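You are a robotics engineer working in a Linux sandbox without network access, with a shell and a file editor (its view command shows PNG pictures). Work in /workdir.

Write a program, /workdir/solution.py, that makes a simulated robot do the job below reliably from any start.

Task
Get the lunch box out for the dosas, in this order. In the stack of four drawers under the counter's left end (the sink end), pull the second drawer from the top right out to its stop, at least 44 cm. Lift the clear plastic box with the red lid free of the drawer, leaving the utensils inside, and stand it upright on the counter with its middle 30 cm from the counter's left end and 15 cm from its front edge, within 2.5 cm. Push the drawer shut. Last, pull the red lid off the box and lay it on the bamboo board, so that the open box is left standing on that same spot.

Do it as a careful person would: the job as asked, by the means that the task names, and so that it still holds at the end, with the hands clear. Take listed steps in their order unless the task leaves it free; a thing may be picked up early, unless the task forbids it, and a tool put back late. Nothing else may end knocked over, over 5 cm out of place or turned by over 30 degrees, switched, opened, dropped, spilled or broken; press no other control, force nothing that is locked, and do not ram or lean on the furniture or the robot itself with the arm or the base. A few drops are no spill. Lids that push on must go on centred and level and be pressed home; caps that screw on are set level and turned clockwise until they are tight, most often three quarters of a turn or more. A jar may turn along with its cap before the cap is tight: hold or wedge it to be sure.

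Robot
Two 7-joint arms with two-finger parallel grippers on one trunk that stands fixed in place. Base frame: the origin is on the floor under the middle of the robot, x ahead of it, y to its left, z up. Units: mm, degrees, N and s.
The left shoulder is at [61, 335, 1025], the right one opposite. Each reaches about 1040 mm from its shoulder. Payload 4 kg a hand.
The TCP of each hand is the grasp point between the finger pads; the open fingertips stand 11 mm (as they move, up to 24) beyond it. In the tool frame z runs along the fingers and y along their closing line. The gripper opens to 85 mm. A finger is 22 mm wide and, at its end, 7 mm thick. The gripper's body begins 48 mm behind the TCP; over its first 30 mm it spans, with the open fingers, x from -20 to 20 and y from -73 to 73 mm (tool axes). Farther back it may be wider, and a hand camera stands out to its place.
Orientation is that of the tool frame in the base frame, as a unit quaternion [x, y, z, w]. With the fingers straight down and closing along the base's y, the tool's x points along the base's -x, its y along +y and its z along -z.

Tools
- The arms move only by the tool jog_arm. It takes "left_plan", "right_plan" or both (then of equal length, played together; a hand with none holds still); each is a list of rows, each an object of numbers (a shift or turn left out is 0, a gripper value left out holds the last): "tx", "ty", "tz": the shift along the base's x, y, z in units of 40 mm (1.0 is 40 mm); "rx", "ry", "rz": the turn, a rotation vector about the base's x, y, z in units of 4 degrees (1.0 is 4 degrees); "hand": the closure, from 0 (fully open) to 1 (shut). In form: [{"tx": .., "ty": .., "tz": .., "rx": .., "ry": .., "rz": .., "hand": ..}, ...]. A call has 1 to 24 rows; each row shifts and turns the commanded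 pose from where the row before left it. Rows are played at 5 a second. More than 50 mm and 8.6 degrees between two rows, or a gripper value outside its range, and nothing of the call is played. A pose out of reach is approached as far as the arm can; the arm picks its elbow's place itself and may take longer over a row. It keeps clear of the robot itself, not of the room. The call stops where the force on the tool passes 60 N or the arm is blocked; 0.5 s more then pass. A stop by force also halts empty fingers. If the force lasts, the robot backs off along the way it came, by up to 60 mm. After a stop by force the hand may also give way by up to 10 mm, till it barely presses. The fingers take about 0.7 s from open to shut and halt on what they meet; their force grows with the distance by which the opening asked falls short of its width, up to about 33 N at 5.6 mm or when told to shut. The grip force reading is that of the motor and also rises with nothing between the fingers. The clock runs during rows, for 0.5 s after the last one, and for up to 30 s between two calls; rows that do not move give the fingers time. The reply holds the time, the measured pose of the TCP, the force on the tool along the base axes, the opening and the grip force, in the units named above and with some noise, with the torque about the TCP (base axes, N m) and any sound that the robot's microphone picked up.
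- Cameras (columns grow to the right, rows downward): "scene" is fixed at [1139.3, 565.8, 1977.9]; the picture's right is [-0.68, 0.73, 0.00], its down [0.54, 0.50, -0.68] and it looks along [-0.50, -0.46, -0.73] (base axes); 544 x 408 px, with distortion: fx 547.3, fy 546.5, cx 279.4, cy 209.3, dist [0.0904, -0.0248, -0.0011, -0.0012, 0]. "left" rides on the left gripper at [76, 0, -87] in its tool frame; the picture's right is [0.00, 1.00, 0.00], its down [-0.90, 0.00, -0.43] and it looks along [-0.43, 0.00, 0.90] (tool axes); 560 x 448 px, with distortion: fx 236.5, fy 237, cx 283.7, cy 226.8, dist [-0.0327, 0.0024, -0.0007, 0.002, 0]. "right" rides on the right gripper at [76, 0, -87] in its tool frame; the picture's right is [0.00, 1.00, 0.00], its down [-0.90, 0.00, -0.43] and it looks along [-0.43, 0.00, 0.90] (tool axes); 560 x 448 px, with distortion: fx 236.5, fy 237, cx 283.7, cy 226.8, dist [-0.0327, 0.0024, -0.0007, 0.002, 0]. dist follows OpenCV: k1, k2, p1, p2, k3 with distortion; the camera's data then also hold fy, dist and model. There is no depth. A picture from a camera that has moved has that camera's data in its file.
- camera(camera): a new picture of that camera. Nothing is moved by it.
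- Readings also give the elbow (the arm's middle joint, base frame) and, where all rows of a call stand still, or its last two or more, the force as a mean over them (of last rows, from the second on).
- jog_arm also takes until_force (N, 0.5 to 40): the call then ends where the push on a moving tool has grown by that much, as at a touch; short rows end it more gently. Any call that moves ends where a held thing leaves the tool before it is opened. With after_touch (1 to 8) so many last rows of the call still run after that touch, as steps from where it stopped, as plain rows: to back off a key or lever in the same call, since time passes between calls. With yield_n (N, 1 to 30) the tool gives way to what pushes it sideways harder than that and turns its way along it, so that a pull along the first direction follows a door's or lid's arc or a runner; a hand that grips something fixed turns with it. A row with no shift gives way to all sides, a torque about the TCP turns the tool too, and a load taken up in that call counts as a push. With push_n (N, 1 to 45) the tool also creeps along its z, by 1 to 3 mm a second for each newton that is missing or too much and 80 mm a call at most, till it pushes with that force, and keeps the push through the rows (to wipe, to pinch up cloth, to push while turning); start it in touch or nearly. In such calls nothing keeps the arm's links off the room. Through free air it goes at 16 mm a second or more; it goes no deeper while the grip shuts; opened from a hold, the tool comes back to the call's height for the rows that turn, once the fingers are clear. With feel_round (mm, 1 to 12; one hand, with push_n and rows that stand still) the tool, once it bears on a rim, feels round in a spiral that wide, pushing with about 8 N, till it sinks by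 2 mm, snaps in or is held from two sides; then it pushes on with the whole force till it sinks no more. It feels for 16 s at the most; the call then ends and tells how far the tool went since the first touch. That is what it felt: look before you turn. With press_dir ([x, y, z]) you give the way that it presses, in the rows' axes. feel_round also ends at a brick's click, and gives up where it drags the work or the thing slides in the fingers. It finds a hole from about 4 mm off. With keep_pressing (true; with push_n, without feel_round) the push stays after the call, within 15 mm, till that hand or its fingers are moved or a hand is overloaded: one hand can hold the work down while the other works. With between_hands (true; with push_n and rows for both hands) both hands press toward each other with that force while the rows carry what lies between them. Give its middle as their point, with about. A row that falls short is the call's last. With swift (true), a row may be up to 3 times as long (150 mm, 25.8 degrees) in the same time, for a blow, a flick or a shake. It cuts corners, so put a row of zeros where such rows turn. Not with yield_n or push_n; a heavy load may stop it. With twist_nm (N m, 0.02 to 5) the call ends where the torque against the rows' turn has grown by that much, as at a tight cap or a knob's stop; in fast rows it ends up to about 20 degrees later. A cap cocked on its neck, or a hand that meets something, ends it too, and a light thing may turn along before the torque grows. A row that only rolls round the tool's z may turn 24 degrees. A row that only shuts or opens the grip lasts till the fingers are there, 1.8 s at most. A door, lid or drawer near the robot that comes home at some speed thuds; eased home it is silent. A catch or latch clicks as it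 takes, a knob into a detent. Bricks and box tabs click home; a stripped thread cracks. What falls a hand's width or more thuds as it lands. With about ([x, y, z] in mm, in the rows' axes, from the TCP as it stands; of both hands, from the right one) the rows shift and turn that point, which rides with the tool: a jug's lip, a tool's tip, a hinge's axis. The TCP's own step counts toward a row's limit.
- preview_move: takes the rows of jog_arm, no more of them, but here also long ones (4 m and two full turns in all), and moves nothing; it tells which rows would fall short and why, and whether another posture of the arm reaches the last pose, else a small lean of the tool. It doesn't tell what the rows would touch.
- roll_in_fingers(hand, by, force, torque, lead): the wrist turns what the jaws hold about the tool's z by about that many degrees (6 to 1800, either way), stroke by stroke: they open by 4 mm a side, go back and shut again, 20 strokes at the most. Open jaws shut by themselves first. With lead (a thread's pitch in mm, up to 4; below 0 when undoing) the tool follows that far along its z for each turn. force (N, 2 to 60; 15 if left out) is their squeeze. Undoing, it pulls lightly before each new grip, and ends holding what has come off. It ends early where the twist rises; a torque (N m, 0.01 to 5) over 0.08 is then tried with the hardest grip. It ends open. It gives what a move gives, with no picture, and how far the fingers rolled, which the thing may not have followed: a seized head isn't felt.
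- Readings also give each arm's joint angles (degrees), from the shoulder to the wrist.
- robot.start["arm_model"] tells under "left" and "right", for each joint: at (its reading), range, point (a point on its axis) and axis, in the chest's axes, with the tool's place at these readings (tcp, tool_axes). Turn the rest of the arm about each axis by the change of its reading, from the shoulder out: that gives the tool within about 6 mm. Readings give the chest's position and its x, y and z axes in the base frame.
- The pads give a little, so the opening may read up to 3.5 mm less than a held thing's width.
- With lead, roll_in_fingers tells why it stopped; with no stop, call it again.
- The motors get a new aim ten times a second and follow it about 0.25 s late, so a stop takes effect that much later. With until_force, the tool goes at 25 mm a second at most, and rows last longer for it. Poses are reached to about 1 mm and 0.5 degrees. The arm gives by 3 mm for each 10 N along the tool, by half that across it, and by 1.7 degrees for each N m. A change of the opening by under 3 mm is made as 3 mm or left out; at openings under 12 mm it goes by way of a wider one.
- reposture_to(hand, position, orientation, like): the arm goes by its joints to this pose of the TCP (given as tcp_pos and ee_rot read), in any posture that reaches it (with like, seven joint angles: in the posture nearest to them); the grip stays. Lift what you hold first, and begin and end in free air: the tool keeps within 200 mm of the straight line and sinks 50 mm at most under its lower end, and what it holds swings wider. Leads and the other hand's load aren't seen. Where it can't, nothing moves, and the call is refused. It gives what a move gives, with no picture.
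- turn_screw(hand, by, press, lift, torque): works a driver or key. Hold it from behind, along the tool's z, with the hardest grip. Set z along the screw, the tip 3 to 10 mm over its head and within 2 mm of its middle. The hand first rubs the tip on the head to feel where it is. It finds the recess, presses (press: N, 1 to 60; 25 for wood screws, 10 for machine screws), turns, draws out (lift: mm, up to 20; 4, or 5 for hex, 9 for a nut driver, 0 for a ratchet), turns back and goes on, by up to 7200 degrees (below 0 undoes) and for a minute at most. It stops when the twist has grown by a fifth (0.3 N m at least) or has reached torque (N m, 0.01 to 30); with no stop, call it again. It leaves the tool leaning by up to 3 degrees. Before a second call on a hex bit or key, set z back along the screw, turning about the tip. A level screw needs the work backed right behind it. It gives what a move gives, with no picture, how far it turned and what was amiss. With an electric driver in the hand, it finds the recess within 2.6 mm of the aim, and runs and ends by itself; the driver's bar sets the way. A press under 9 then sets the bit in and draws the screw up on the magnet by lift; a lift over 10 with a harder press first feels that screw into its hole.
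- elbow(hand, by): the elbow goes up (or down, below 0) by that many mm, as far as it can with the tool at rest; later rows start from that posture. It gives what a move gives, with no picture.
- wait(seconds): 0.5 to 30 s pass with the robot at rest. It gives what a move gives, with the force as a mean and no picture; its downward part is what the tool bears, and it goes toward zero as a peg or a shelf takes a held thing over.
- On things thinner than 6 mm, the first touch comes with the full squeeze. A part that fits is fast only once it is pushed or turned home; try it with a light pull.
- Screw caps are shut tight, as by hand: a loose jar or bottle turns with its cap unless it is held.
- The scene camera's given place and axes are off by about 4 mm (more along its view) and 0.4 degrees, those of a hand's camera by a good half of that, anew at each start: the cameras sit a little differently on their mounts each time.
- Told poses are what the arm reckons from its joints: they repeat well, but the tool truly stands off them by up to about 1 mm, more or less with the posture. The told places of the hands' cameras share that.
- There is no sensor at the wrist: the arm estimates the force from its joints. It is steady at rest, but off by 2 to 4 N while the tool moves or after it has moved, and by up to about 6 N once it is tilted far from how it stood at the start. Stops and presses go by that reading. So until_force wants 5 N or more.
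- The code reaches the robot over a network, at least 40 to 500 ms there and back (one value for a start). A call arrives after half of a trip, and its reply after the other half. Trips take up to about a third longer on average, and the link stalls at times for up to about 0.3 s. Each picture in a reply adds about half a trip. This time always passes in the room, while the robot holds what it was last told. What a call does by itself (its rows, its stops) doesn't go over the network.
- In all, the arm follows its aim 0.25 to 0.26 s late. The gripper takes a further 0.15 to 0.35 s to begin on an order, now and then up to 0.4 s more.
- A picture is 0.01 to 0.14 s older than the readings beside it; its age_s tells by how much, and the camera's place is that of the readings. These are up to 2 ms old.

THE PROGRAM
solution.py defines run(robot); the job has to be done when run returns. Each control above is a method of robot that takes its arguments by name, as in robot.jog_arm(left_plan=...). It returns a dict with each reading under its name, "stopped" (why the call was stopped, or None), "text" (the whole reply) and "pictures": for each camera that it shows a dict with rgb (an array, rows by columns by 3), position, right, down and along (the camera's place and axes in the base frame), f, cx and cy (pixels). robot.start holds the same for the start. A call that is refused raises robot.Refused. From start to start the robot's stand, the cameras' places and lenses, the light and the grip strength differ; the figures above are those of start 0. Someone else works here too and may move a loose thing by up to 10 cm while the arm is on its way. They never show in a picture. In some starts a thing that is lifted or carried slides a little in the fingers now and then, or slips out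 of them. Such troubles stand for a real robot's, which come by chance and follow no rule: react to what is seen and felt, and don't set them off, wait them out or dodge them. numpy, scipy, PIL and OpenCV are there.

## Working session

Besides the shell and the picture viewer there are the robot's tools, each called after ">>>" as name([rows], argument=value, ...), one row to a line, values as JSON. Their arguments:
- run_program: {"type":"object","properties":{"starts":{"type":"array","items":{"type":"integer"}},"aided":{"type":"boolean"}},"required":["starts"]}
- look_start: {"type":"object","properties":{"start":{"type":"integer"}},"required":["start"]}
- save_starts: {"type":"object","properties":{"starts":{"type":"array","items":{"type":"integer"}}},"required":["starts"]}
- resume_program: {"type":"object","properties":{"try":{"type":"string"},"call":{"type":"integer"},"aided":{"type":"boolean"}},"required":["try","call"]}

Start 0 reads:
time: 0.0
left_tcp_pos: [445.3, 114.7, 1120.4]
left_ee_rot: [0.0, 1.0, 0.0, 0.0]
left_ft_force: [0.0, 0.0, 0.0]
left_torque: [0.0, 0.0, 0.0]
left_gripper_width: 85.1
left_grip_force: 0.2
left_joint angles: [13.1, 19.4, -24.2, 71.1, 7.8, 91.2, 144.0]
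left_elbow: [195.1, 305.1, 1423.1]
right_tcp_pos: [327.3, -185.5, 1190.0]
right_ee_rot: [0.0, 1.0, 0.0, 0.0]
right_ft_force: [0.0, 0.0, 0.0]
right_torque: [0.0, 0.0, 0.0]
right_gripper_width: 85.1
right_grip_force: 0.0
right_joint angles: [25.2, -0.7, -2.8, 80.8, 0.0, 100.0, 151.9]
right_elbow: [57.0, -336.9, 1446.0]
chest position: [-0.1, 0.1, 1024.8]
chest axes: [[1.0, 0.0, 0.0], [0.0, 1.0, 0.0], [0.0, 0.0, 1.0]]
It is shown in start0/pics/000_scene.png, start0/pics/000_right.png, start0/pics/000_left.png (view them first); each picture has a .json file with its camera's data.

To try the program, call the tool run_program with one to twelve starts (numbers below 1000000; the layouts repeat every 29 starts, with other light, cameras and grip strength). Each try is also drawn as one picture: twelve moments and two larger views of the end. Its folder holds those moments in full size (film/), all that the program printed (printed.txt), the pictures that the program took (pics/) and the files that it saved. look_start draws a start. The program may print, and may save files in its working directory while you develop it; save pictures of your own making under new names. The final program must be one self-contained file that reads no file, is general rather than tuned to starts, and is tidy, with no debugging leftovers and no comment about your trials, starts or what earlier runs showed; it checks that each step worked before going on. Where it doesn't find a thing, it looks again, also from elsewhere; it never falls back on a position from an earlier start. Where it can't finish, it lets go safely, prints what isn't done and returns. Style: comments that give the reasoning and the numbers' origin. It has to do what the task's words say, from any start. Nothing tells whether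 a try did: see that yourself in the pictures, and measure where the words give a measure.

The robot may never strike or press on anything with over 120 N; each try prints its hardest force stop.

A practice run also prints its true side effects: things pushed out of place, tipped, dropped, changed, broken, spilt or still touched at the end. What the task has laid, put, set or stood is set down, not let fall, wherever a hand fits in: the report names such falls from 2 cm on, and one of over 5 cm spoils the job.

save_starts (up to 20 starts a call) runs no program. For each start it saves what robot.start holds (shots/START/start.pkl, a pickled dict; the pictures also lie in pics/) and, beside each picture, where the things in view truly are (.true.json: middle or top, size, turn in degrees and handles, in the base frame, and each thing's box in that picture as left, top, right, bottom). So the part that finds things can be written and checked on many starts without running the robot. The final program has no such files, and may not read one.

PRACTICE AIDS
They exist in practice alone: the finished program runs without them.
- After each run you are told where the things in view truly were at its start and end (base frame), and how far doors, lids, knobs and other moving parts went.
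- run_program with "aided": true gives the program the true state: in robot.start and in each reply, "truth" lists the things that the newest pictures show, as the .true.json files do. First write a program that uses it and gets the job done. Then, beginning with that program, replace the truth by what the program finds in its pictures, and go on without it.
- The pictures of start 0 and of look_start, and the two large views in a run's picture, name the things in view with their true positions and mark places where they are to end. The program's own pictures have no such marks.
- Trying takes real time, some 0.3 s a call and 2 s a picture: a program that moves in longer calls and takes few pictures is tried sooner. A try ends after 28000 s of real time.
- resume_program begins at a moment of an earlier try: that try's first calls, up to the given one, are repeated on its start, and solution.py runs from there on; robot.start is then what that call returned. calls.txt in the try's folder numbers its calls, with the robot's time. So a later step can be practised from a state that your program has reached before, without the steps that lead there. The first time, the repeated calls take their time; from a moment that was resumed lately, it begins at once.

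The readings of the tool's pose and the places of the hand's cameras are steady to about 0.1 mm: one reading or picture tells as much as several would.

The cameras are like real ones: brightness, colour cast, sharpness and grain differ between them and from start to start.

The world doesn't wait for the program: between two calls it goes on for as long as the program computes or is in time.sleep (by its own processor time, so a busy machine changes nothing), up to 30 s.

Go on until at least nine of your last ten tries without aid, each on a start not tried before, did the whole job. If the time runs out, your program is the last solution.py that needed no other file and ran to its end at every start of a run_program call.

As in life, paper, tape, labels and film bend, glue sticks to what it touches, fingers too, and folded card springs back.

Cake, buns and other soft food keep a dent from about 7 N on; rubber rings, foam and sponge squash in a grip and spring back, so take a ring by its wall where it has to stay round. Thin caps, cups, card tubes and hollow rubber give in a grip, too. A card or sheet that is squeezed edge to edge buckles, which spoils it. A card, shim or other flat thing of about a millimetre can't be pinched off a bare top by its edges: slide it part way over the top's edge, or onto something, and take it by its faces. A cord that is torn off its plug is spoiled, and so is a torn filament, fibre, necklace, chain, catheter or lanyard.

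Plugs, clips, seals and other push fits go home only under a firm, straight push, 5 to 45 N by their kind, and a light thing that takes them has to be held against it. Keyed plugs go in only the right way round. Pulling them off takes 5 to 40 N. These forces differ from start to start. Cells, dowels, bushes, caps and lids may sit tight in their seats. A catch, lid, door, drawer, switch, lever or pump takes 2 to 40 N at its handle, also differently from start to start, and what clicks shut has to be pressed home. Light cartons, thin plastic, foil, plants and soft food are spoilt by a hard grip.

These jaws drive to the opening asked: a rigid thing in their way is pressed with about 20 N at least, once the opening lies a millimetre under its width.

```bash
cd /workdir; ls -laR . | head -50; cat start0/pics/*.json; nproc; free -g; python3 -c "import cv2, scipy, numpy; print(cv2.__version__, scipy.__version__, numpy.__version__)"
```

```text
.:
total 16
drwxr-xr-x  4 agent agent 4096 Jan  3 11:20 .
drwxr-xr-x 22 root  root  4096 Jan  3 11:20 ..
drwxr-xr-x  2 agent agent 4096 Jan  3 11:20 pics
drwxr-xr-x  3 agent agent 4096 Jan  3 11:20 start0

./pics:
total 8
drwxr-xr-x 2 agent agent 4096 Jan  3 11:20 .
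drwxr-xr-x 4 agent agent 4096 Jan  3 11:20 ..

./start0:
total 12
drwxr-xr-x 3 agent agent 4096 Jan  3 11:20 .
drwxr-xr-x 4 agent agent 4096 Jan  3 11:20 ..
drwxr-xr-x 2 agent agent 4096 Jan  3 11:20 pics

./start0/pics:
total 1064
drwxr-xr-x 2 agent agent   4096 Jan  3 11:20 .
drwxr-xr-x 3 agent agent   4096 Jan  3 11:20 ..
-rw-r--r-- 1 agent agent    271 Jan  1  1970 000_left.json
-rw-r--r-- 1 agent agent 365410 Jan  1  1970 000_left.png
-rw-r--r-- 1 agent agent    272 Jan  1  1970 000_right.json
-rw-r--r-- 1 agent agent 304452 Jan  1  1970 000_right.png
-rw-r--r-- 1 agent agent    277 Jan  1  1970 000_scene.json
-rw-r--r-- 1 agent agent 393147 Jan  1  1970 000_scene.png
{"position": [368.8, 114.4, 1208.6], "right": [-0.0011, 1.0, 0.0011], "down": [0.9021, 0.0005, 0.4315], "along": [0.4315, 0.0015, -0.9021], "f": 236.5, "cx": 283.7, "cy": 226.8, "fy": 237.0, "dist": [-0.0327, 0.0024, -0.0007, 0.002, 0], "model": "radial", "age_s": 0.027}{"position": [252.8, -186.4, 1275.9], "right": [-0.0012, 1.0, 0.0006], "down": [0.9022, 0.0009, 0.4313], "along": [0.4313, 0.0011, -0.9022], "f": 236.5, "cx": 283.7, "cy": 226.8, "fy": 237.0, "dist": [-0.0327, 0.0024, -0.0007, 0.002, 0], "model": "radial", "age_s": 0.028}{"position": [1139.3, 565.8, 1977.9], "right": [-0.6795, 0.7337, 0.0], "down": [0.5391, 0.4993, -0.6783], "along": [-0.4976, -0.4609, -0.7348], "f": 547.3, "cx": 279.4, "cy": 209.3, "fy": 546.5, "dist": [0.0904, -0.0248, -0.0011, -0.0012, 0], "model": "radial", "age_s": 0.085}2
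               total        used        free      shared  buff/cache   available
Mem:               3           0           3           0           0           3
Swap:              0           0           0
4.12.0 1.16.1 2.3.5
```

View /workdir/start0/pics/000_scene.png

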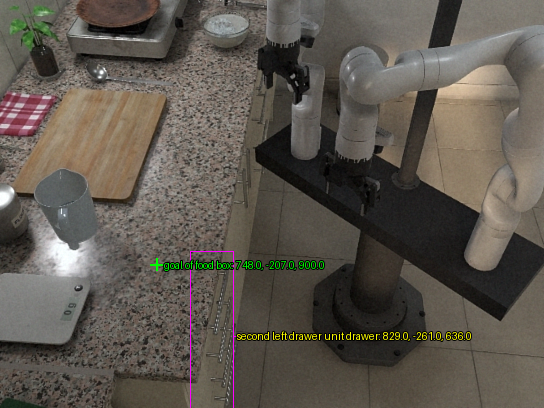

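View /workdir/start0/pics/000_right.png

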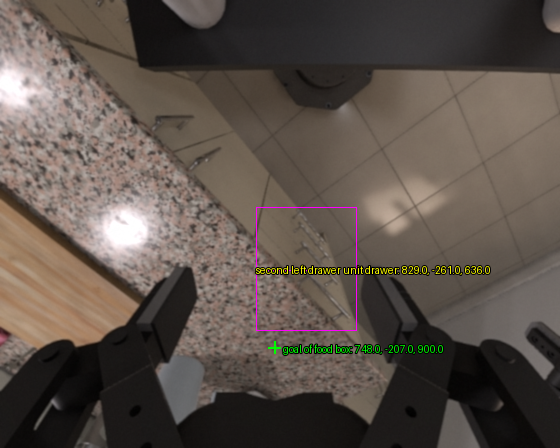

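View /workdir/start0/pics/000_left.png

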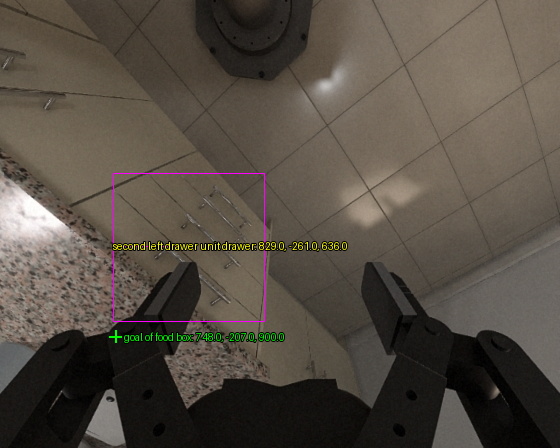

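>>> save_starts(starts=[0,1,2,3,4,5,6,7,8,9,10,11,12,13,14,15,16,17,18,19])

```text
shots/0: start.pkl, pics/000_scene.true.json, pics/000_right.true.json, pics/000_left.true.json
shots/1: start.pkl, pics/000_scene.true.json, pics/000_right.true.json, pics/000_left.true.json
shots/2: start.pkl, pics/000_scene.true.json, pics/000_right.true.json, pics/000_left.true.json
shots/3: start.pkl, pics/000_scene.true.json, pics/000_right.true.json, pics/000_left.true.json
shots/4: start.pkl, pics/000_scene.true.json, pics/000_right.true.json, pics/000_left.true.json
shots/5: start.pkl, pics/000_scene.true.json, pics/000_right.true.json, pics/000_left.true.json
shots/6: start.pkl, pics/000_scene.true.json, pics/000_right.true.json, pics/000_left.true.json
shots/7: start.pkl, pics/000_scene.true.json, pics/000_right.true.json, pics/000_left.true.json
shots/8: start.pkl, pics/000_scene.true.json, pics/000_right.true.json, pics/000_left.true.json
shots/9: start.pkl, pics/000_scene.true.json, pics/000_right.true.json, pics/000_left.true.json
shots/10: start.pkl, pics/000_scene.true.json, pics/000_right.true.json, pics/000_left.true.json
shots/11: start.pkl, pics/000_scene.true.json, pics/000_right.true.json, pics/000_left.true.json
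shots/12: start.pkl, pics/000_scene.true.json, pics/000_right.true.json, pics/000_left.true.json
shots/13: start.pkl, pics/000_scene.true.json, pics/000_right.true.json, pics/000_left.true.json
shots/14: start.pkl, pics/000_scene.true.json, pics/000_right.true.json, pics/000_left.true.json
shots/15: start.pkl, pics/000_scene.true.json, pics/000_right.true.json, pics/000_left.true.json
shots/16: start.pkl, pics/000_scene.true.json, pics/000_right.true.json, pics/000_left.true.json
shots/17: start.pkl, pics/000_scene.true.json, pics/000_right.true.json, pics/000_left.true.json
shots/18: start.pkl, pics/000_scene.true.json, pics/000_right.true.json, pics/000_left.true.json
shots/19: start.pkl, pics/000_scene.true.json, pics/000_right.true.json, pics/000_left.true.json
```

>>> look_start(start=1)

```text
time: 0.0
left_tcp_pos: [350.8, 135.5, 1155.1]
left_ee_rot: [0.0, 1.0, 0.0, 0.001]
left_ft_force: [0.0, 0.0, 0.0]
left_torque: [0.0, 0.0, 0.0]
left_gripper_width: 85.0
left_grip_force: 0.1
left_joint angles: [7.3, 6.5, -30.3, 80.5, 3.3, 93.8, 142.8]
left_elbow: [104.8, 331.0, 1443.2]
right_tcp_pos: [347.6, -143.5, 1201.4]
right_ee_rot: [0.0, 1.0, 0.0, 0.0]
right_ft_force: [0.0, 0.0, 0.0]
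right_torque: [0.0, 0.0, 0.0]
right_gripper_width: 85.0
right_grip_force: 0.0
right_joint angles: [32.1, 4.9, -0.7, 72.8, 0.1, 102.3, 147.2]
right_elbow: [93.0, -316.0, 1443.8]
chest position: [-0.0, 0.0, 1024.7]
chest axes: [[1.0, 0.0001, 0.0], [-0.0001, 1.0, 0.0], [0.0, 0.0, 1.0]]
pictures: runs/002_start1/pics/000_scene.png, runs/002_start1/pics/000_right.png, runs/002_start1/pics/000_left.png
```

>>> save_starts(starts=[20,21,22,23,24,25,26,27,28,29,30,31,32,33,34,35,36,37,38,39])

```text
shots/20: start.pkl, pics/000_scene.true.json, pics/000_right.true.json, pics/000_left.true.json
shots/21: start.pkl, pics/000_scene.true.json, pics/000_right.true.json, pics/000_left.true.json
shots/22: start.pkl, pics/000_scene.true.json, pics/000_right.true.json, pics/000_left.true.json
shots/23: start.pkl, pics/000_scene.true.json, pics/000_right.true.json, pics/000_left.true.json
shots/24: start.pkl, pics/000_scene.true.json, pics/000_right.true.json, pics/000_left.true.json
shots/25: start.pkl, pics/000_scene.true.json, pics/000_right.true.json, pics/000_left.true.json
shots/26: start.pkl, pics/000_scene.true.json, pics/000_right.true.json, pics/000_left.true.json
shots/27: start.pkl, pics/000_scene.true.json, pics/000_right.true.json, pics/000_left.true.json
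shots/28: start.pkl, pics/000_scene.true.json, pics/000_right.true.json, pics/000_left.true.json
shots/29: start.pkl, pics/000_scene.true.json, pics/000_right.true.json, pics/000_left.true.json
shots/30: start.pkl, pics/000_scene.true.json, pics/000_right.true.json, pics/000_left.true.json
shots/31: start.pkl, pics/000_scene.true.json, pics/000_right.true.json, pics/000_left.true.json
shots/32: start.pkl, pics/000_scene.true.json, pics/000_right.true.json, pics/000_left.true.json
shots/33: start.pkl, pics/000_scene.true.json, pics/000_right.true.json, pics/000_left.true.json
shots/34: start.pkl, pics/000_scene.true.json, pics/000_right.true.json, pics/000_left.true.json
shots/35: start.pkl, pics/000_scene.true.json, pics/000_right.true.json, pics/000_left.true.json
shots/36: start.pkl, pics/000_scene.true.json, pics/000_right.true.json, pics/000_left.true.json
shots/37: start.pkl, pics/000_scene.true.json, pics/000_right.true.json, pics/000_left.true.json
shots/38: start.pkl, pics/000_scene.true.json, pics/000_right.true.json, pics/000_left.true.json
shots/39: start.pkl, pics/000_scene.true.json, pics/000_right.true.json, pics/000_left.true.json
```

```bash
cd /workdir; ls -R shots/0; for c in scene left right; do echo $c; cat shots/0/pics/000_$c.true.json; echo; done; python3 -c "
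import pickle
d=pickle.load(open('shots/0/start.pkl','rb'))
for k,v in d.items():
    if k=='pictures':
        for c,p in v.items(): print(c,{a:(b if a!='rgb' else b.shape) for a,b in p.items()})
    else: print(k,repr(v))
"
```

```text
shots/0:
pics
start.pkl

shots/0/pics:
000_left.json
000_left.png
000_left.true.json
000_right.json
000_right.png
000_right.true.json
000_scene.json
000_scene.png
000_scene.true.json
scene
{"time_s": 0.0, "things": [{"name": "second left drawer unit drawer", "centre": [829.0, -261.0, 636.0], "handles": [[677.0, -68.0, 653.0]], "moves": "slides", "axis": [-0.62, 0.79, 0.0], "now": 0.0, "shut_open": [0.0, 475.0], "box": [190, 251, 233, 419]}, {"name": "counter front strip", "top": [178.0, -631.0, 900.0], "size": [1920.0, 230.0], "yaw": -142.0}]}
left
{"time_s": 0.0, "things": [{"name": "second left drawer unit drawer", "centre": [829.0, -261.0, 636.0], "handles": [[677.0, -68.0, 653.0]], "moves": "slides", "axis": [-0.62, 0.79, 0.0], "now": 0.0, "shut_open": [0.0, 475.0], "box": [113, 173, 264, 321]}, {"name": "counter front strip", "top": [178.0, -631.0, 900.0], "size": [1920.0, 230.0], "yaw": -142.0}]}
right
{"time_s": 0.0, "things": [{"name": "second left drawer unit drawer", "centre": [829.0, -261.0, 636.0], "handles": [[677.0, -68.0, 653.0]], "moves": "slides", "axis": [-0.62, 0.79, 0.0], "now": 0.0, "shut_open": [0.0, 475.0], "box": [256, 207, 356, 330]}, {"name": "counter front strip", "top": [178.0, -631.0, 900.0], "size": [1920.0, 230.0], "yaw": -142.0}]}
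stopped None
text 'time: 0.0\nleft_tcp_pos: [445.3, 114.7, 1120.4]\nleft_ee_rot: [0.0, 1.0, 0.0, 0.0]\nleft_ft_force: [0.0, 0.0, 0.0]\nleft_torque: [0.0, 0.0, 0.0]\nleft_gripper_width: 85.1\nleft_grip_force: 0.2\nleft_joint angles: [13.1, 19.4, -24.2, 71.1, 7.8, 91.2, 144.0]\nleft_elbow: [195.1, 305.1, 1423.1]\nright_tcp_pos: [327.3, -185.5, 1190.0]\nright_ee_rot: [0.0, 1.0, 0.0, 0.0]\nright_ft_force: [0.0, 0.0, 0.0]\nright_torque: [0.0, 0.0, 0.0]\nright_gripper_width: 85.1\nright_grip_force: 0.0\nright_joint angles: [25.2, -0.7, -2.8, 80.8, 0.0, 100.0, 151.9]\nright_elbow: [57.0, -336.9, 1446.0]\nchest position: [-0.1, 0.1, 1024.8]\nchest axes: [[1.0, 0.0, 0.0], [0.0, 1.0, 0.0], [0.0, 0.0, 1.0]]'
time 0.0
left_tcp_pos [445.3, 114.7, 1120.4]
left_ee_rot [0.0, 1.0, 0.0, 0.0]
left_ft_force [0.0, 0.0, 0.0]
left_torque [0.0, 0.0, 0.0]
left_gripper_width 85.1
left_grip_force 0.2
left_joint angles [13.1, 19.4, -24.2, 71.1, 7.8, 91.2, 144.0]
left_elbow [195.1, 305.1, 1423.1]
right_tcp_pos [327.3, -185.5, 1190.0]
right_ee_rot [0.0, 1.0, 0.0, 0.0]
right_ft_force [0.0, 0.0, 0.0]
right_torque [0.0, 0.0, 0.0]
right_gripper_width 85.1
right_grip_force 0.0
right_joint angles [25.2, -0.7, -2.8, 80.8, 0.0, 100.0, 151.9]
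right_elbow [57.0, -336.9, 1446.0]
chest position [-0.1, 0.1, 1024.8]
chest axes [[1.0, 0.0, 0.0], [0.0, 1.0, 0.0], [0.0, 0.0, 1.0]]
scene {'position': array([1139.3,  565.8, 1977.9]), 'right': array([-0.6795,  0.7337,  0.    ]), 'down': array([ 0.5391,  0.4993, -0.6783]), 'along': array([-0.4976, -0.4609, -0.7348]), 'f': 547.3, 'cx': 279.4, 'cy': 209.3, 'fy': 546.5, 'dist': array([ 0.0904, -0.0248, -0.0011, -0.0012,  0.    ]), 'model': 'radial', 'age_s': 0.085, 'rgb': (408, 544, 3)}
right {'position': array([ 252.8, -186.4, 1275.9]), 'right': array([-1.2e-03,  1.0e+00,  6.0e-04]), 'down': array([9.022e-01, 9.000e-04, 4.313e-01]), 'along': array([ 0.4313,  0.0011, -0.9022]), 'f': 236.5, 'cx': 283.7, 'cy': 226.8, 'fy': 237.0, 'dist': array([-0.0327,  0.0024, -0.0007,  0.002 ,  0.    ]), 'model': 'radial', 'age_s': 0.028, 'rgb': (448, 560, 3)}
left {'position': array([ 368.8,  114.4, 1208.6]), 'right': array([-0.0011,  1.    ,  0.0011]), 'down': array([9.021e-01, 5.000e-04, 4.315e-01]), 'along': array([ 0.4315,  0.0015, -0.9021]), 'f': 236.5, 'cx': 283.7, 'cy': 226.8, 'fy': 237.0, 'dist': array([-0.0327,  0.0024, -0.0007,  0.002 ,  0.    ]), 'model': 'radial', 'age_s': 0.027, 'rgb': (448, 560, 3)}
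arm_model {'left': {'at': [13.1, 19.36, -24.23, 71.06, 7.82, 91.17, 144.04], 'range': [[-175.0, 175.0], [-126.0, 126.0], [-175.0, 175.0], [2.0, 145.0], [-175.0, 175.0], [-117.0, 117.0], [-175.0, 175.0]], 'point': [[60.0, 330.0, -128.4], [61.2, 335.2, 0.0], [130.6, 325.6, 198.5], [194.8, 304.7, 397.8], [359.8, 177.3, 402.9], [445.4, 115.0, 405.1], [445.3, 114.8, 237.6]], 'axis': [[0.0, 0.0, -1.0], [0.2267, 0.974, 0.0], [0.3229, -0.0751, 0.9435], [0.5839, 0.8004, -0.1361], [0.8094, -0.587, 0.0203], [0.5871, 0.8095, 0.0], [0.0, 0.0, -1.0]], 'slides': [False, False, False, False, False, False, False], 'tcp': [445.3, 114.8, 95.6], 'tool_axes': [[-1.0, -0.0002, 0.0], [-0.0002, 1.0, 0.0], [0.0, 0.0, -1.0]]}, 'right': {'at': [25.25, -0.7, -2.83, 80.77, -0.04, 99.96, 151.93], 'range': [[-175.0, 175.0], [-126.0, 126.0], [-175.0, 175.0], [2.0, 145.0], [-175.0, 175.0], [-117.0, 117.0], [-175.0, 175.0]], 'point': [[60.0, -330.0, -128.4], [62.3, -334.9, 0.0], [62.7, -341.7, 210.4], [57.4, -337.2, 420.7], [235.5, -234.9, 456.7], [327.5, -185.7, 474.9], [327.3, -185.5, 307.5]], 'axis': [[0.0, 0.0, 1.0], [-0.4265, 0.9045, 0.0], [0.011, 0.0052, -0.9999], [-0.4706, 0.8823, -0.0006], [-0.8691, -0.4637, -0.1724], [-0.4707, 0.8823, 0.0001], [0.0005, 0.0002, 1.0]], 'slides': [False, False, False, False, False, False, False], 'tcp': [327.3, -185.6, 165.4], 'tool_axes': [[-1.0, -0.0002, 0.0005], [-0.0002, 1.0, -0.0002], [-0.0005, -0.0002, -1.0]]}}
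```

```bash
cd /workdir; cat > /tmp/t.py <<'E'
import json,pickle,numpy as np
for s in range(40):
    T={}
    for c in ['scene','left','right']:
        for t in json.load(open(f'shots/{s}/pics/000_{c}.true.json'))['things']:
            T[t['name']]=t
    d=pickle.load(open(f'shots/{s}/start.pkl','rb'))
    dr=T.get('second left drawer unit drawer');cs=T.get('counter front strip')
    print(s,dr and (dr['centre'],dr['handles'],dr['axis'],dr['shut_open']),cs and (cs['top'],cs['size'],cs['yaw']),[k for k in T if k not in('second left drawer unit drawer','counter front strip')], d['pictures']['scene']['position'],d['pictures']['scene']['f'], d['chest position'])
E
python3 /tmp/t.py
cat > /tmp/m.py <<'E'
from PIL import Image
import sys
for k,(a,b) in enumerate([(0,12),(12,24),(24,36)]):
    M=Image.new('RGB',(544*4,408*3))
    for i,s in enumerate(range(a,b)):
        M.paste(Image.open(f'shots/{s}/pics/000_scene.png'),(544*(i%4),408*(i//4)))
    M.save(f'/tmp/m{k}.png')
E
python3 /tmp/m.py
```

```text
0 ([829.0, -261.0, 636.0], [[677.0, -68.0, 653.0]], [-0.62, 0.79, 0.0], [0.0, 475.0]) ([178.0, -631.0, 900.0], [1920.0, 230.0], -142.0) [] [1139.3  565.8 1977.9] 547.3 [-0.1, 0.1, 1024.8]
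1 ([813.0, -142.0, 636.0], [[642.0, 35.0, 653.0]], [-0.69, 0.72, 0.0], [0.0, 475.0]) None [] [ 673.  1101.2 1780.3] 537.0 [-0.0, 0.0, 1024.7]
2 ([864.0, -98.0, 636.0], [[684.0, 68.0, 653.0]], [-0.74, 0.68, 0.0], [0.0, 475.0]) ([280.0, -566.0, 900.0], [1920.0, 230.0], -133.0) [] [ 120.3  871.3 1469.5] 372.8 [0.1, 0.1, 1024.9]
3 ([873.0, -96.0, 636.0], [[689.0, 66.0, 653.0]], [-0.75, 0.66, 0.0], [0.0, 475.0]) ([298.0, -576.0, 900.0], [1920.0, 230.0], -131.0) [] [1328.1  912.7 1603.8] 547.3 [0.1, 0.0, 1024.7]
4 ([838.0, -12.0, 636.0], [[644.0, 139.0, 653.0]], [-0.79, 0.62, 0.0], [0.0, 475.0]) ([293.0, -526.0, 900.0], [1920.0, 230.0], -128.0) ['water jug'] [1042.4  776.3 1424.4] 440.8 [-0.1, 0.1, 1024.8]
5 ([835.0, -97.0, 636.0], [[651.0, 66.0, 653.0]], [-0.75, 0.66, 0.0], [0.0, 475.0]) ([259.0, -576.0, 900.0], [1920.0, 230.0], -132.0) [] [ 918.5  590.1 1672. ] 426.8 [0.1, -0.0, 1024.7]
6 ([876.0, -151.0, 636.0], [[698.0, 18.0, 653.0]], [-0.73, 0.69, 0.0], [0.0, 475.0]) ([286.0, -611.0, 900.0], [1920.0, 230.0], -133.0) [] [1011.   697.1 1511.5] 442.7 [0.0, -0.1, 1024.7]
7 ([839.0, -26.0, 636.0], [[648.0, 129.0, 653.0]], [-0.77, 0.63, 0.0], [0.0, 475.0]) ([284.0, -528.0, 900.0], [1920.0, 230.0], -129.0) [] [ 944.8  692.9 1602.6] 431.7 [0.1, 0.1, 1024.9]
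8 ([853.0, -55.0, 636.0], [[660.0, 98.0, 653.0]], [-0.78, 0.62, 0.0], [0.0, 475.0]) ([305.0, -565.0, 900.0], [1920.0, 230.0], -128.0) [] [1044.3  859.  1903.3] 547.3 [-0.0, -0.0, 1024.7]
9 ([848.0, -259.0, 636.0], [[692.0, -70.0, 653.0]], [-0.64, 0.77, 0.0], [0.0, 475.0]) ([206.0, -643.0, 900.0], [1920.0, 230.0], -140.0) [] [1041.7  368.1 1698.1] 421.4 [-0.0, 0.1, 1024.9]
10 ([896.0, -111.0, 636.0], [[719.0, 59.0, 653.0]], [-0.72, 0.69, 0.0], [0.0, 475.0]) None [] [ 717.1  818.4 1590.4] 413.0 [-0.1, -0.0, 1024.8]
11 ([826.0, -100.0, 636.0], [[641.0, 61.0, 653.0]], [-0.75, 0.66, 0.0], [0.0, 475.0]) ([255.0, -584.0, 900.0], [1920.0, 230.0], -131.0) [] [ 912.9  986.9 1829. ] 547.3 [-0.0, 0.0, 1024.9]
12 ([838.0, -236.0, 636.0], [[679.0, -49.0, 653.0]], [-0.65, 0.76, 0.0], [0.0, 475.0]) None [] [ 880.4  490.6 1726.9] 438.8 [-0.0, -0.0, 1025.0]
13 ([881.0, -91.0, 636.0], [[697.0, 72.0, 653.0]], [-0.75, 0.66, 0.0], [0.0, 475.0]) ([306.0, -571.0, 900.0], [1920.0, 230.0], -131.0) [] [1091.7  690.3 1478.4] 437.6 [-0.2, -0.0, 1024.7]
14 ([850.0, -60.0, 636.0], [[670.0, 107.0, 653.0]], [-0.73, 0.68, 0.0], [0.0, 475.0]) ([264.0, -526.0, 900.0], [1920.0, 230.0], -133.0) [] [ 753.1 1231.1 1647.3] 547.3 [-0.1, 0.0, 1024.7]
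15 ([879.0, -226.0, 636.0], [[721.0, -38.0, 653.0]], [-0.64, 0.77, 0.0], [0.0, 475.0]) ([240.0, -616.0, 900.0], [1920.0, 230.0], -140.0) [] [ 923.3  603.2 1645.3] 458.2 [0.1, -0.1, 1024.9]
16 ([831.0, -224.0, 636.0], [[669.0, -39.0, 653.0]], [-0.66, 0.75, 0.0], [0.0, 475.0]) ([199.0, -626.0, 900.0], [1920.0, 230.0], -139.0) [] [ 979.1  592.3 1584.1] 442.8 [-0.1, 0.0, 1024.7]
17 ([890.0, -29.0, 636.0], [[697.0, 122.0, 653.0]], [-0.79, 0.62, 0.0], [0.0, 475.0]) ([345.0, -542.0, 900.0], [1920.0, 230.0], -128.0) [] [1018.9 1155.1 1642.4] 547.3 [-0.1, 0.0, 1024.9]
18 ([831.0, -225.0, 636.0], [[672.0, -38.0, 653.0]], [-0.65, 0.76, 0.0], [0.0, 475.0]) ([194.0, -618.0, 900.0], [1920.0, 230.0], -140.0) [] [ 853.2  493.  1739.6] 440.4 [-0.0, -0.1, 1024.6]
19 ([892.0, -211.0, 636.0], [[738.0, -20.0, 653.0]], [-0.63, 0.78, 0.0], [0.0, 475.0]) ([244.0, -586.0, 900.0], [1920.0, 230.0], -141.0) [] [1125.9  638.4 1470.8] 454.3 [0.1, -0.1, 1024.7]
20 ([807.0, -286.0, 636.0], [[655.0, -92.0, 653.0]], [-0.62, 0.79, 0.0], [0.0, 475.0]) ([155.0, -654.0, 900.0], [1920.0, 230.0], -142.0) ['water jug', 'bamboo board'] [ 895.1  827.8 1901.4] 547.3 [0.1, -0.1, 1024.8]
21 ([837.0, -158.0, 636.0], [[665.0, 17.0, 653.0]], [-0.7, 0.71, 0.0], [0.0, 475.0]) None [] [ 900.4  917.2 1886. ] 547.3 [0.1, -0.2, 1024.9]
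22 ([908.0, -177.0, 636.0], [[742.0, 4.0, 653.0]], [-0.68, 0.74, 0.0], [0.0, 475.0]) ([286.0, -594.0, 900.0], [1920.0, 230.0], -138.0) [] [ 769.3 1176.4 1641. ] 547.3 [-0.1, 0.0, 1024.8]
23 ([824.0, -171.0, 636.0], [[654.0, 6.0, 653.0]], [-0.69, 0.72, 0.0], [0.0, 475.0]) ([214.0, -603.0, 900.0], [1920.0, 230.0], -136.0) [] [1026.3  594.1 1555.7] 434.9 [0.1, -0.1, 1024.9]
24 ([838.0, -247.0, 636.0], [[684.0, -55.0, 653.0]], [-0.62, 0.78, 0.0], [0.0, 475.0]) None [] [ 761.4  535.  1747.8] 424.8 [-0.1, 0.2, 1024.9]
25 ([842.0, -56.0, 636.0], [[652.0, 100.0, 653.0]], [-0.77, 0.63, 0.0], [0.0, 475.0]) ([286.0, -557.0, 900.0], [1920.0, 230.0], -129.0) [] [1048.2  731.3 1450.8] 438.3 [-0.2, -0.0, 1024.8]
26 ([842.0, -7.0, 636.0], [[649.0, 145.0, 653.0]], [-0.79, 0.62, 0.0], [0.0, 475.0]) ([295.0, -519.0, 900.0], [1920.0, 230.0], -128.0) [] [ 791.6  869.4 1533.8] 458.8 [0.0, 0.1, 1024.9]
27 ([855.0, -143.0, 636.0], [[665.0, 12.0, 653.0]], [-0.78, 0.63, 0.0], [0.0, 475.0]) ([300.0, -646.0, 900.0], [1920.0, 230.0], -129.0) [] [ 853.7  572.7 1708.8] 479.7 [-0.0, -0.0, 1024.8]
28 ([845.0, -170.0, 636.0], [[673.0, 5.0, 653.0]], [-0.7, 0.71, 0.0], [0.0, 475.0]) ([240.0, -610.0, 900.0], [1920.0, 230.0], -135.0) [] [ 812.  1032.4 1800.1] 547.3 [-0.1, 0.0, 1024.7]
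29 ([829.0, -261.0, 636.0], [[677.0, -68.0, 653.0]], [-0.62, 0.79, 0.0], [0.0, 475.0]) ([178.0, -631.0, 900.0], [1920.0, 230.0], -142.0) [] [1186.7  429.5 1506.3] 433.0 [-0.0, 0.0, 1024.6]
30 ([813.0, -142.0, 636.0], [[642.0, 35.0, 653.0]], [-0.69, 0.72, 0.0], [0.0, 475.0]) ([201.0, -574.0, 900.0], [1920.0, 230.0], -136.0) [] [ 811.2  845.1 1449.3] 452.7 [0.1, -0.1, 1024.8]
31 ([864.0, -98.0, 636.0], [[684.0, 68.0, 653.0]], [-0.74, 0.68, 0.0], [0.0, 475.0]) ([280.0, -566.0, 900.0], [1920.0, 230.0], -133.0) [] [ 880.9  570.5 1726. ] 428.6 [0.1, 0.1, 1024.7]
32 ([873.0, -96.0, 636.0], [[689.0, 66.0, 653.0]], [-0.75, 0.66, 0.0], [0.0, 475.0]) ([298.0, -576.0, 900.0], [1920.0, 230.0], -131.0) [] [1160.9  768.5 1897.2] 547.3 [0.0, -0.2, 1024.9]
33 ([838.0, -13.0, 636.0], [[644.0, 139.0, 653.0]], [-0.79, 0.62, 0.0], [0.0, 475.0]) ([293.0, -526.0, 900.0], [1920.0, 230.0], -128.0) [] [ 630.4  960.1 1478.8] 430.4 [0.2, 0.1, 1024.8]
34 ([835.0, -97.0, 636.0], [[651.0, 66.0, 653.0]], [-0.75, 0.66, 0.0], [0.0, 475.0]) ([259.0, -576.0, 900.0], [1920.0, 230.0], -132.0) [] [1034.6 1002.6 1744.5] 547.3 [0.2, 0.1, 1024.8]
35 ([876.0, -151.0, 636.0], [[698.0, 18.0, 653.0]], [-0.73, 0.69, 0.0], [0.0, 475.0]) ([286.0, -611.0, 900.0], [1920.0, 230.0], -133.0) [] [ 805.9  749.6 1592.4] 451.3 [0.1, -0.0, 1024.8]
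36 ([839.0, -26.0, 636.0], [[648.0, 129.0, 653.0]], [-0.77, 0.63, 0.0], [0.0, 475.0]) ([284.0, -528.0, 900.0], [1920.0, 230.0], -129.0) [] [ 267.1  862.5 1608. ] 360.1 [0.2, 0.0, 1024.9]
37 ([853.0, -55.0, 636.0], [[661.0, 98.0, 653.0]], [-0.78, 0.62, 0.0], [0.0, 475.0]) ([304.0, -565.0, 900.0], [1920.0, 230.0], -128.0) [] [ 690.1  649.5 1756. ] 451.5 [-0.1, 0.1, 1024.8]
38 ([848.0, -259.0, 636.0], [[692.0, -70.0, 653.0]], [-0.64, 0.77, 0.0], [0.0, 475.0]) None [] [ 678.3  848.4 1428.5] 414.2 [0.0, 0.2, 1024.9]
39 ([896.0, -111.0, 636.0], [[719.0, 59.0, 653.0]], [-0.72, 0.69, 0.0], [0.0, 475.0]) ([303.0, -567.0, 900.0], [1920.0, 230.0], -134.0) [] [1044.5  676.1 1550.3] 438.6 [-0.0, -0.2, 1024.8]
```

View /tmp/m0.png

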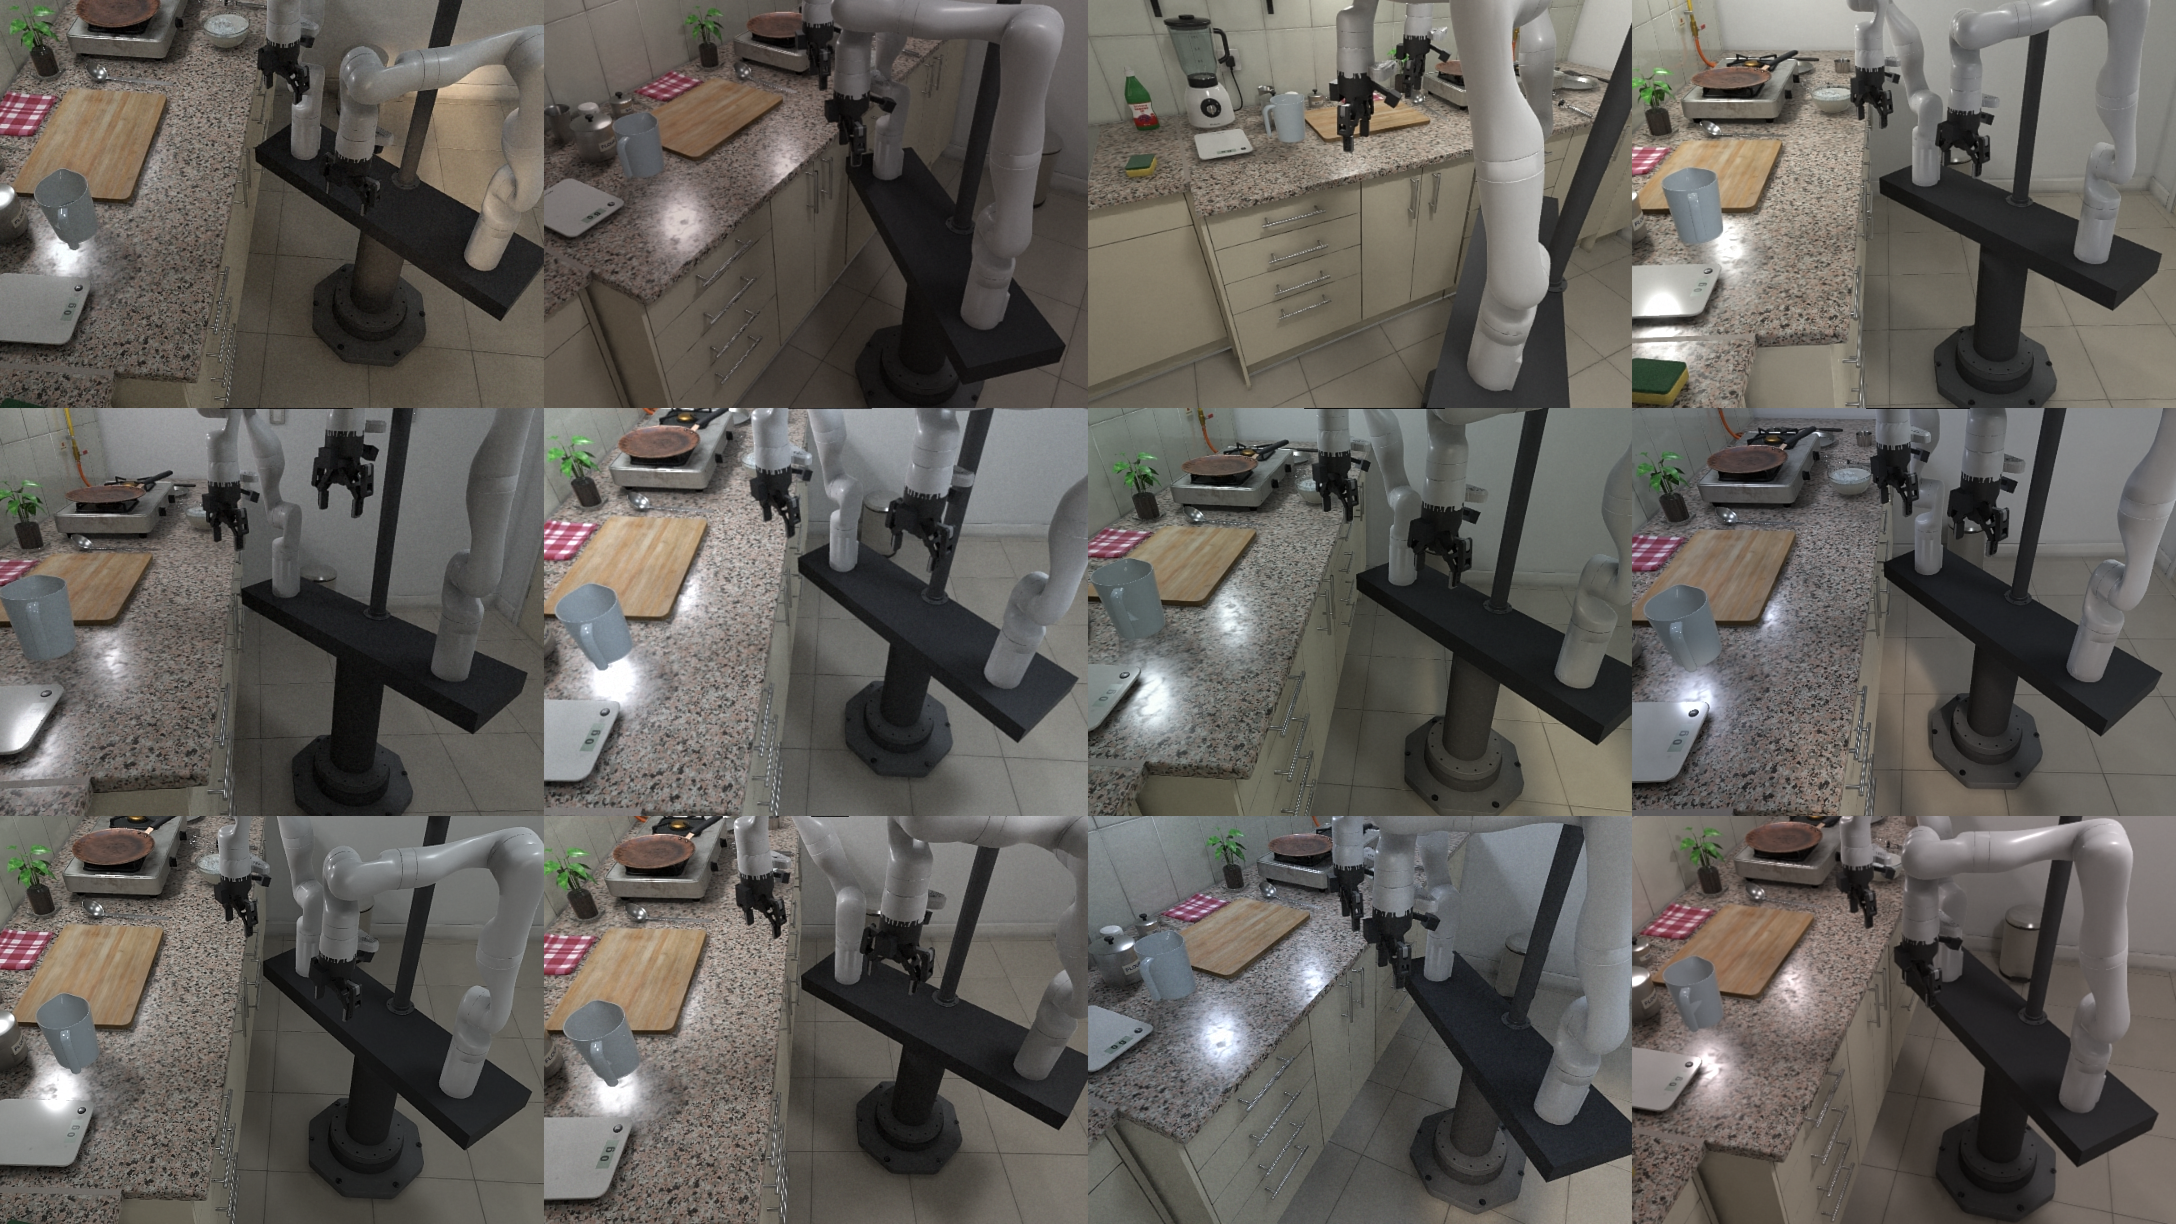

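```bash
cd /workdir; python3 -c "
from PIL import Image
Image.open('shots/2/pics/000_scene.png').resize((1632,1224),Image.LANCZOS).save('/tmp/a.png')
Image.open('runs/002_start1/pics/000_scene.png').resize((1632,1224),Image.LANCZOS).save('/tmp/b.png')
"; cat shots/20/pics/*.true.json; cat shots/4/pics/*.true.json
```

```text
{"time_s": 0.0, "things": [{"name": "second left drawer unit drawer", "centre": [807.0, -286.0, 636.0], "handles": [[655.0, -92.0, 653.0]], "moves": "slides", "axis": [-0.62, 0.79, 0.0], "now": 0.0, "shut_open": [0.0, 475.0], "box": [131, 192, 266, 328]}, {"name": "counter front strip", "top": [155.0, -654.0, 900.0], "size": [1920.0, 230.0], "yaw": -142.0}, {"name": "water jug", "centre": [807.0, -448.0, 972.0], "size": [173.0, 120.0, 145.0], "yaw": 58.0, "tilt": 0, "foot_top_z": [900.0, 1045.0], "handles": [[849.0, -380.0, 980.0]], "box": [-6, 347, 55, 423]}, {"name": "bamboo board", "centre": [572.0, -706.0, 909.0], "size": [470.0, 320.0, 18.0], "yaw": -142.0, "tilt": 0, "foot_top_z": [900.0, 918.0], "box": [-8, 296, 27, 355]}]}{"time_s": 0.0, "things": [{"name": "second left drawer unit drawer", "centre": [807.0, -286.0, 636.0], "handles": [[655.0, -92.0, 653.0]], "moves": "slides", "axis": [-0.62, 0.79, 0.0], "now": 0.0, "shut_open": [0.0, 475.0]}, {"name": "counter front strip", "top": [155.0, -654.0, 900.0], "size": [1920.0, 230.0], "yaw": -142.0}, {"name": "water jug", "centre": [807.0, -448.0, 972.0], "size": [173.0, 120.0, 145.0], "yaw": 58.0, "tilt": 0, "foot_top_z": [900.0, 1045.0], "handles": [[849.0, -380.0, 980.0]], "box": [206, 330, 294, 399]}, {"name": "bamboo board", "centre": [572.0, -706.0, 909.0], "size": [470.0, 320.0, 18.0], "yaw": -142.0, "tilt": 0, "foot_top_z": [900.0, 918.0], "box": [-6, 32, 256, 346]}]}{"time_s": 0.0, "things":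 [{"name": "second left drawer unit drawer", "centre": [807.0, -286.0, 636.0], "handles": [[655.0, -92.0, 653.0]], "moves": "slides", "axis": [-0.62, 0.79, 0.0], "now": 0.0, "shut_open": [0.0, 475.0], "box": [116, 225, 215, 387]}, {"name": "counter front strip", "top": [155.0, -654.0, 900.0], "size": [1920.0, 230.0], "yaw": -142.0}, {"name": "water jug", "centre": [807.0, -448.0, 972.0], "size": [173.0, 120.0, 145.0], "yaw": 58.0, "tilt": 0, "foot_top_z": [900.0, 1045.0], "handles": [[849.0, -380.0, 980.0]], "box": [35, 119, 94, 193]}, {"name": "bamboo board", "centre": [572.0, -706.0, 909.0], "size": [470.0, 320.0, 18.0], "yaw": -142.0, "tilt": 0, "foot_top_z": [900.0, 918.0], "box": [34, 62, 202, 166]}]}{"time_s": 0.0, "things": [{"name": "second left drawer unit drawer", "centre": [838.0, -12.0, 636.0], "handles": [[644.0, 139.0, 653.0]], "moves": "slides", "axis": [-0.79, 0.62, 0.0], "now": 0.0, "shut_open": [0.0, 475.0], "box": [195, 206, 331, 311]}, {"name": "counter front strip", "top": [293.0, -526.0, 900.0], "size": [1920.0, 230.0], "yaw": -128.0}, {"name": "water jug", "centre": [876.0, -170.0, 972.0], "size": [173.0, 120.0, 145.0], "yaw": 72.0, "tilt": 0, "foot_top_z": [900.0, 1045.0], "handles": [[901.0, -93.0, 980.0]], "box": [91, 393, 134, 454]}]}{"time_s": 0.0, "things": [{"name": "second left drawer unit drawer", "centre": [838.0, -12.0, 636.0], "handles": [[644.0, 139.0, 653.0]], "moves": "slides", "axis": [-0.79, 0.62, 0.0], "now": 0.0, "shut_open": [0.0, 475.0], "box": [298, 184, 448, 314]}, {"name": "counter front strip", "top": [293.0, -526.0, 900.0], "size": [1920.0, 230.0], "yaw": -128.0}, {"name": "water jug", "centre": [876.0, -170.0, 972.0], "size": [173.0, 120.0, 145.0], "yaw": 72.0, "tilt": 0, "foot_top_z": [900.0, 1045.0], "handles": [[901.0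, -93.0, 980.0]]}]}{"time_s": 0.0, "things": [{"name": "second left drawer unit drawer", "centre": [838.0, -12.0, 636.0], "handles": [[644.0, 139.0, 653.0]], "moves": "slides", "axis": [-0.79, 0.62, 0.0], "now": 0.0, "shut_open": [0.0, 475.0], "box": [197, 292, 233, 418]}, {"name": "counter front strip", "top": [293.0, -526.0, 900.0], "size": [1920.0, 230.0], "yaw": -128.0}, {"name": "water jug", "centre": [876.0, -170.0, 972.0], "size": [173.0, 120.0, 145.0], "yaw": 72.0, "tilt": 0, "foot_top_z": [900.0, 1045.0], "handles": [[901.0, -93.0, 980.0]], "box": [-2, 166, 77, 253]}]}
```

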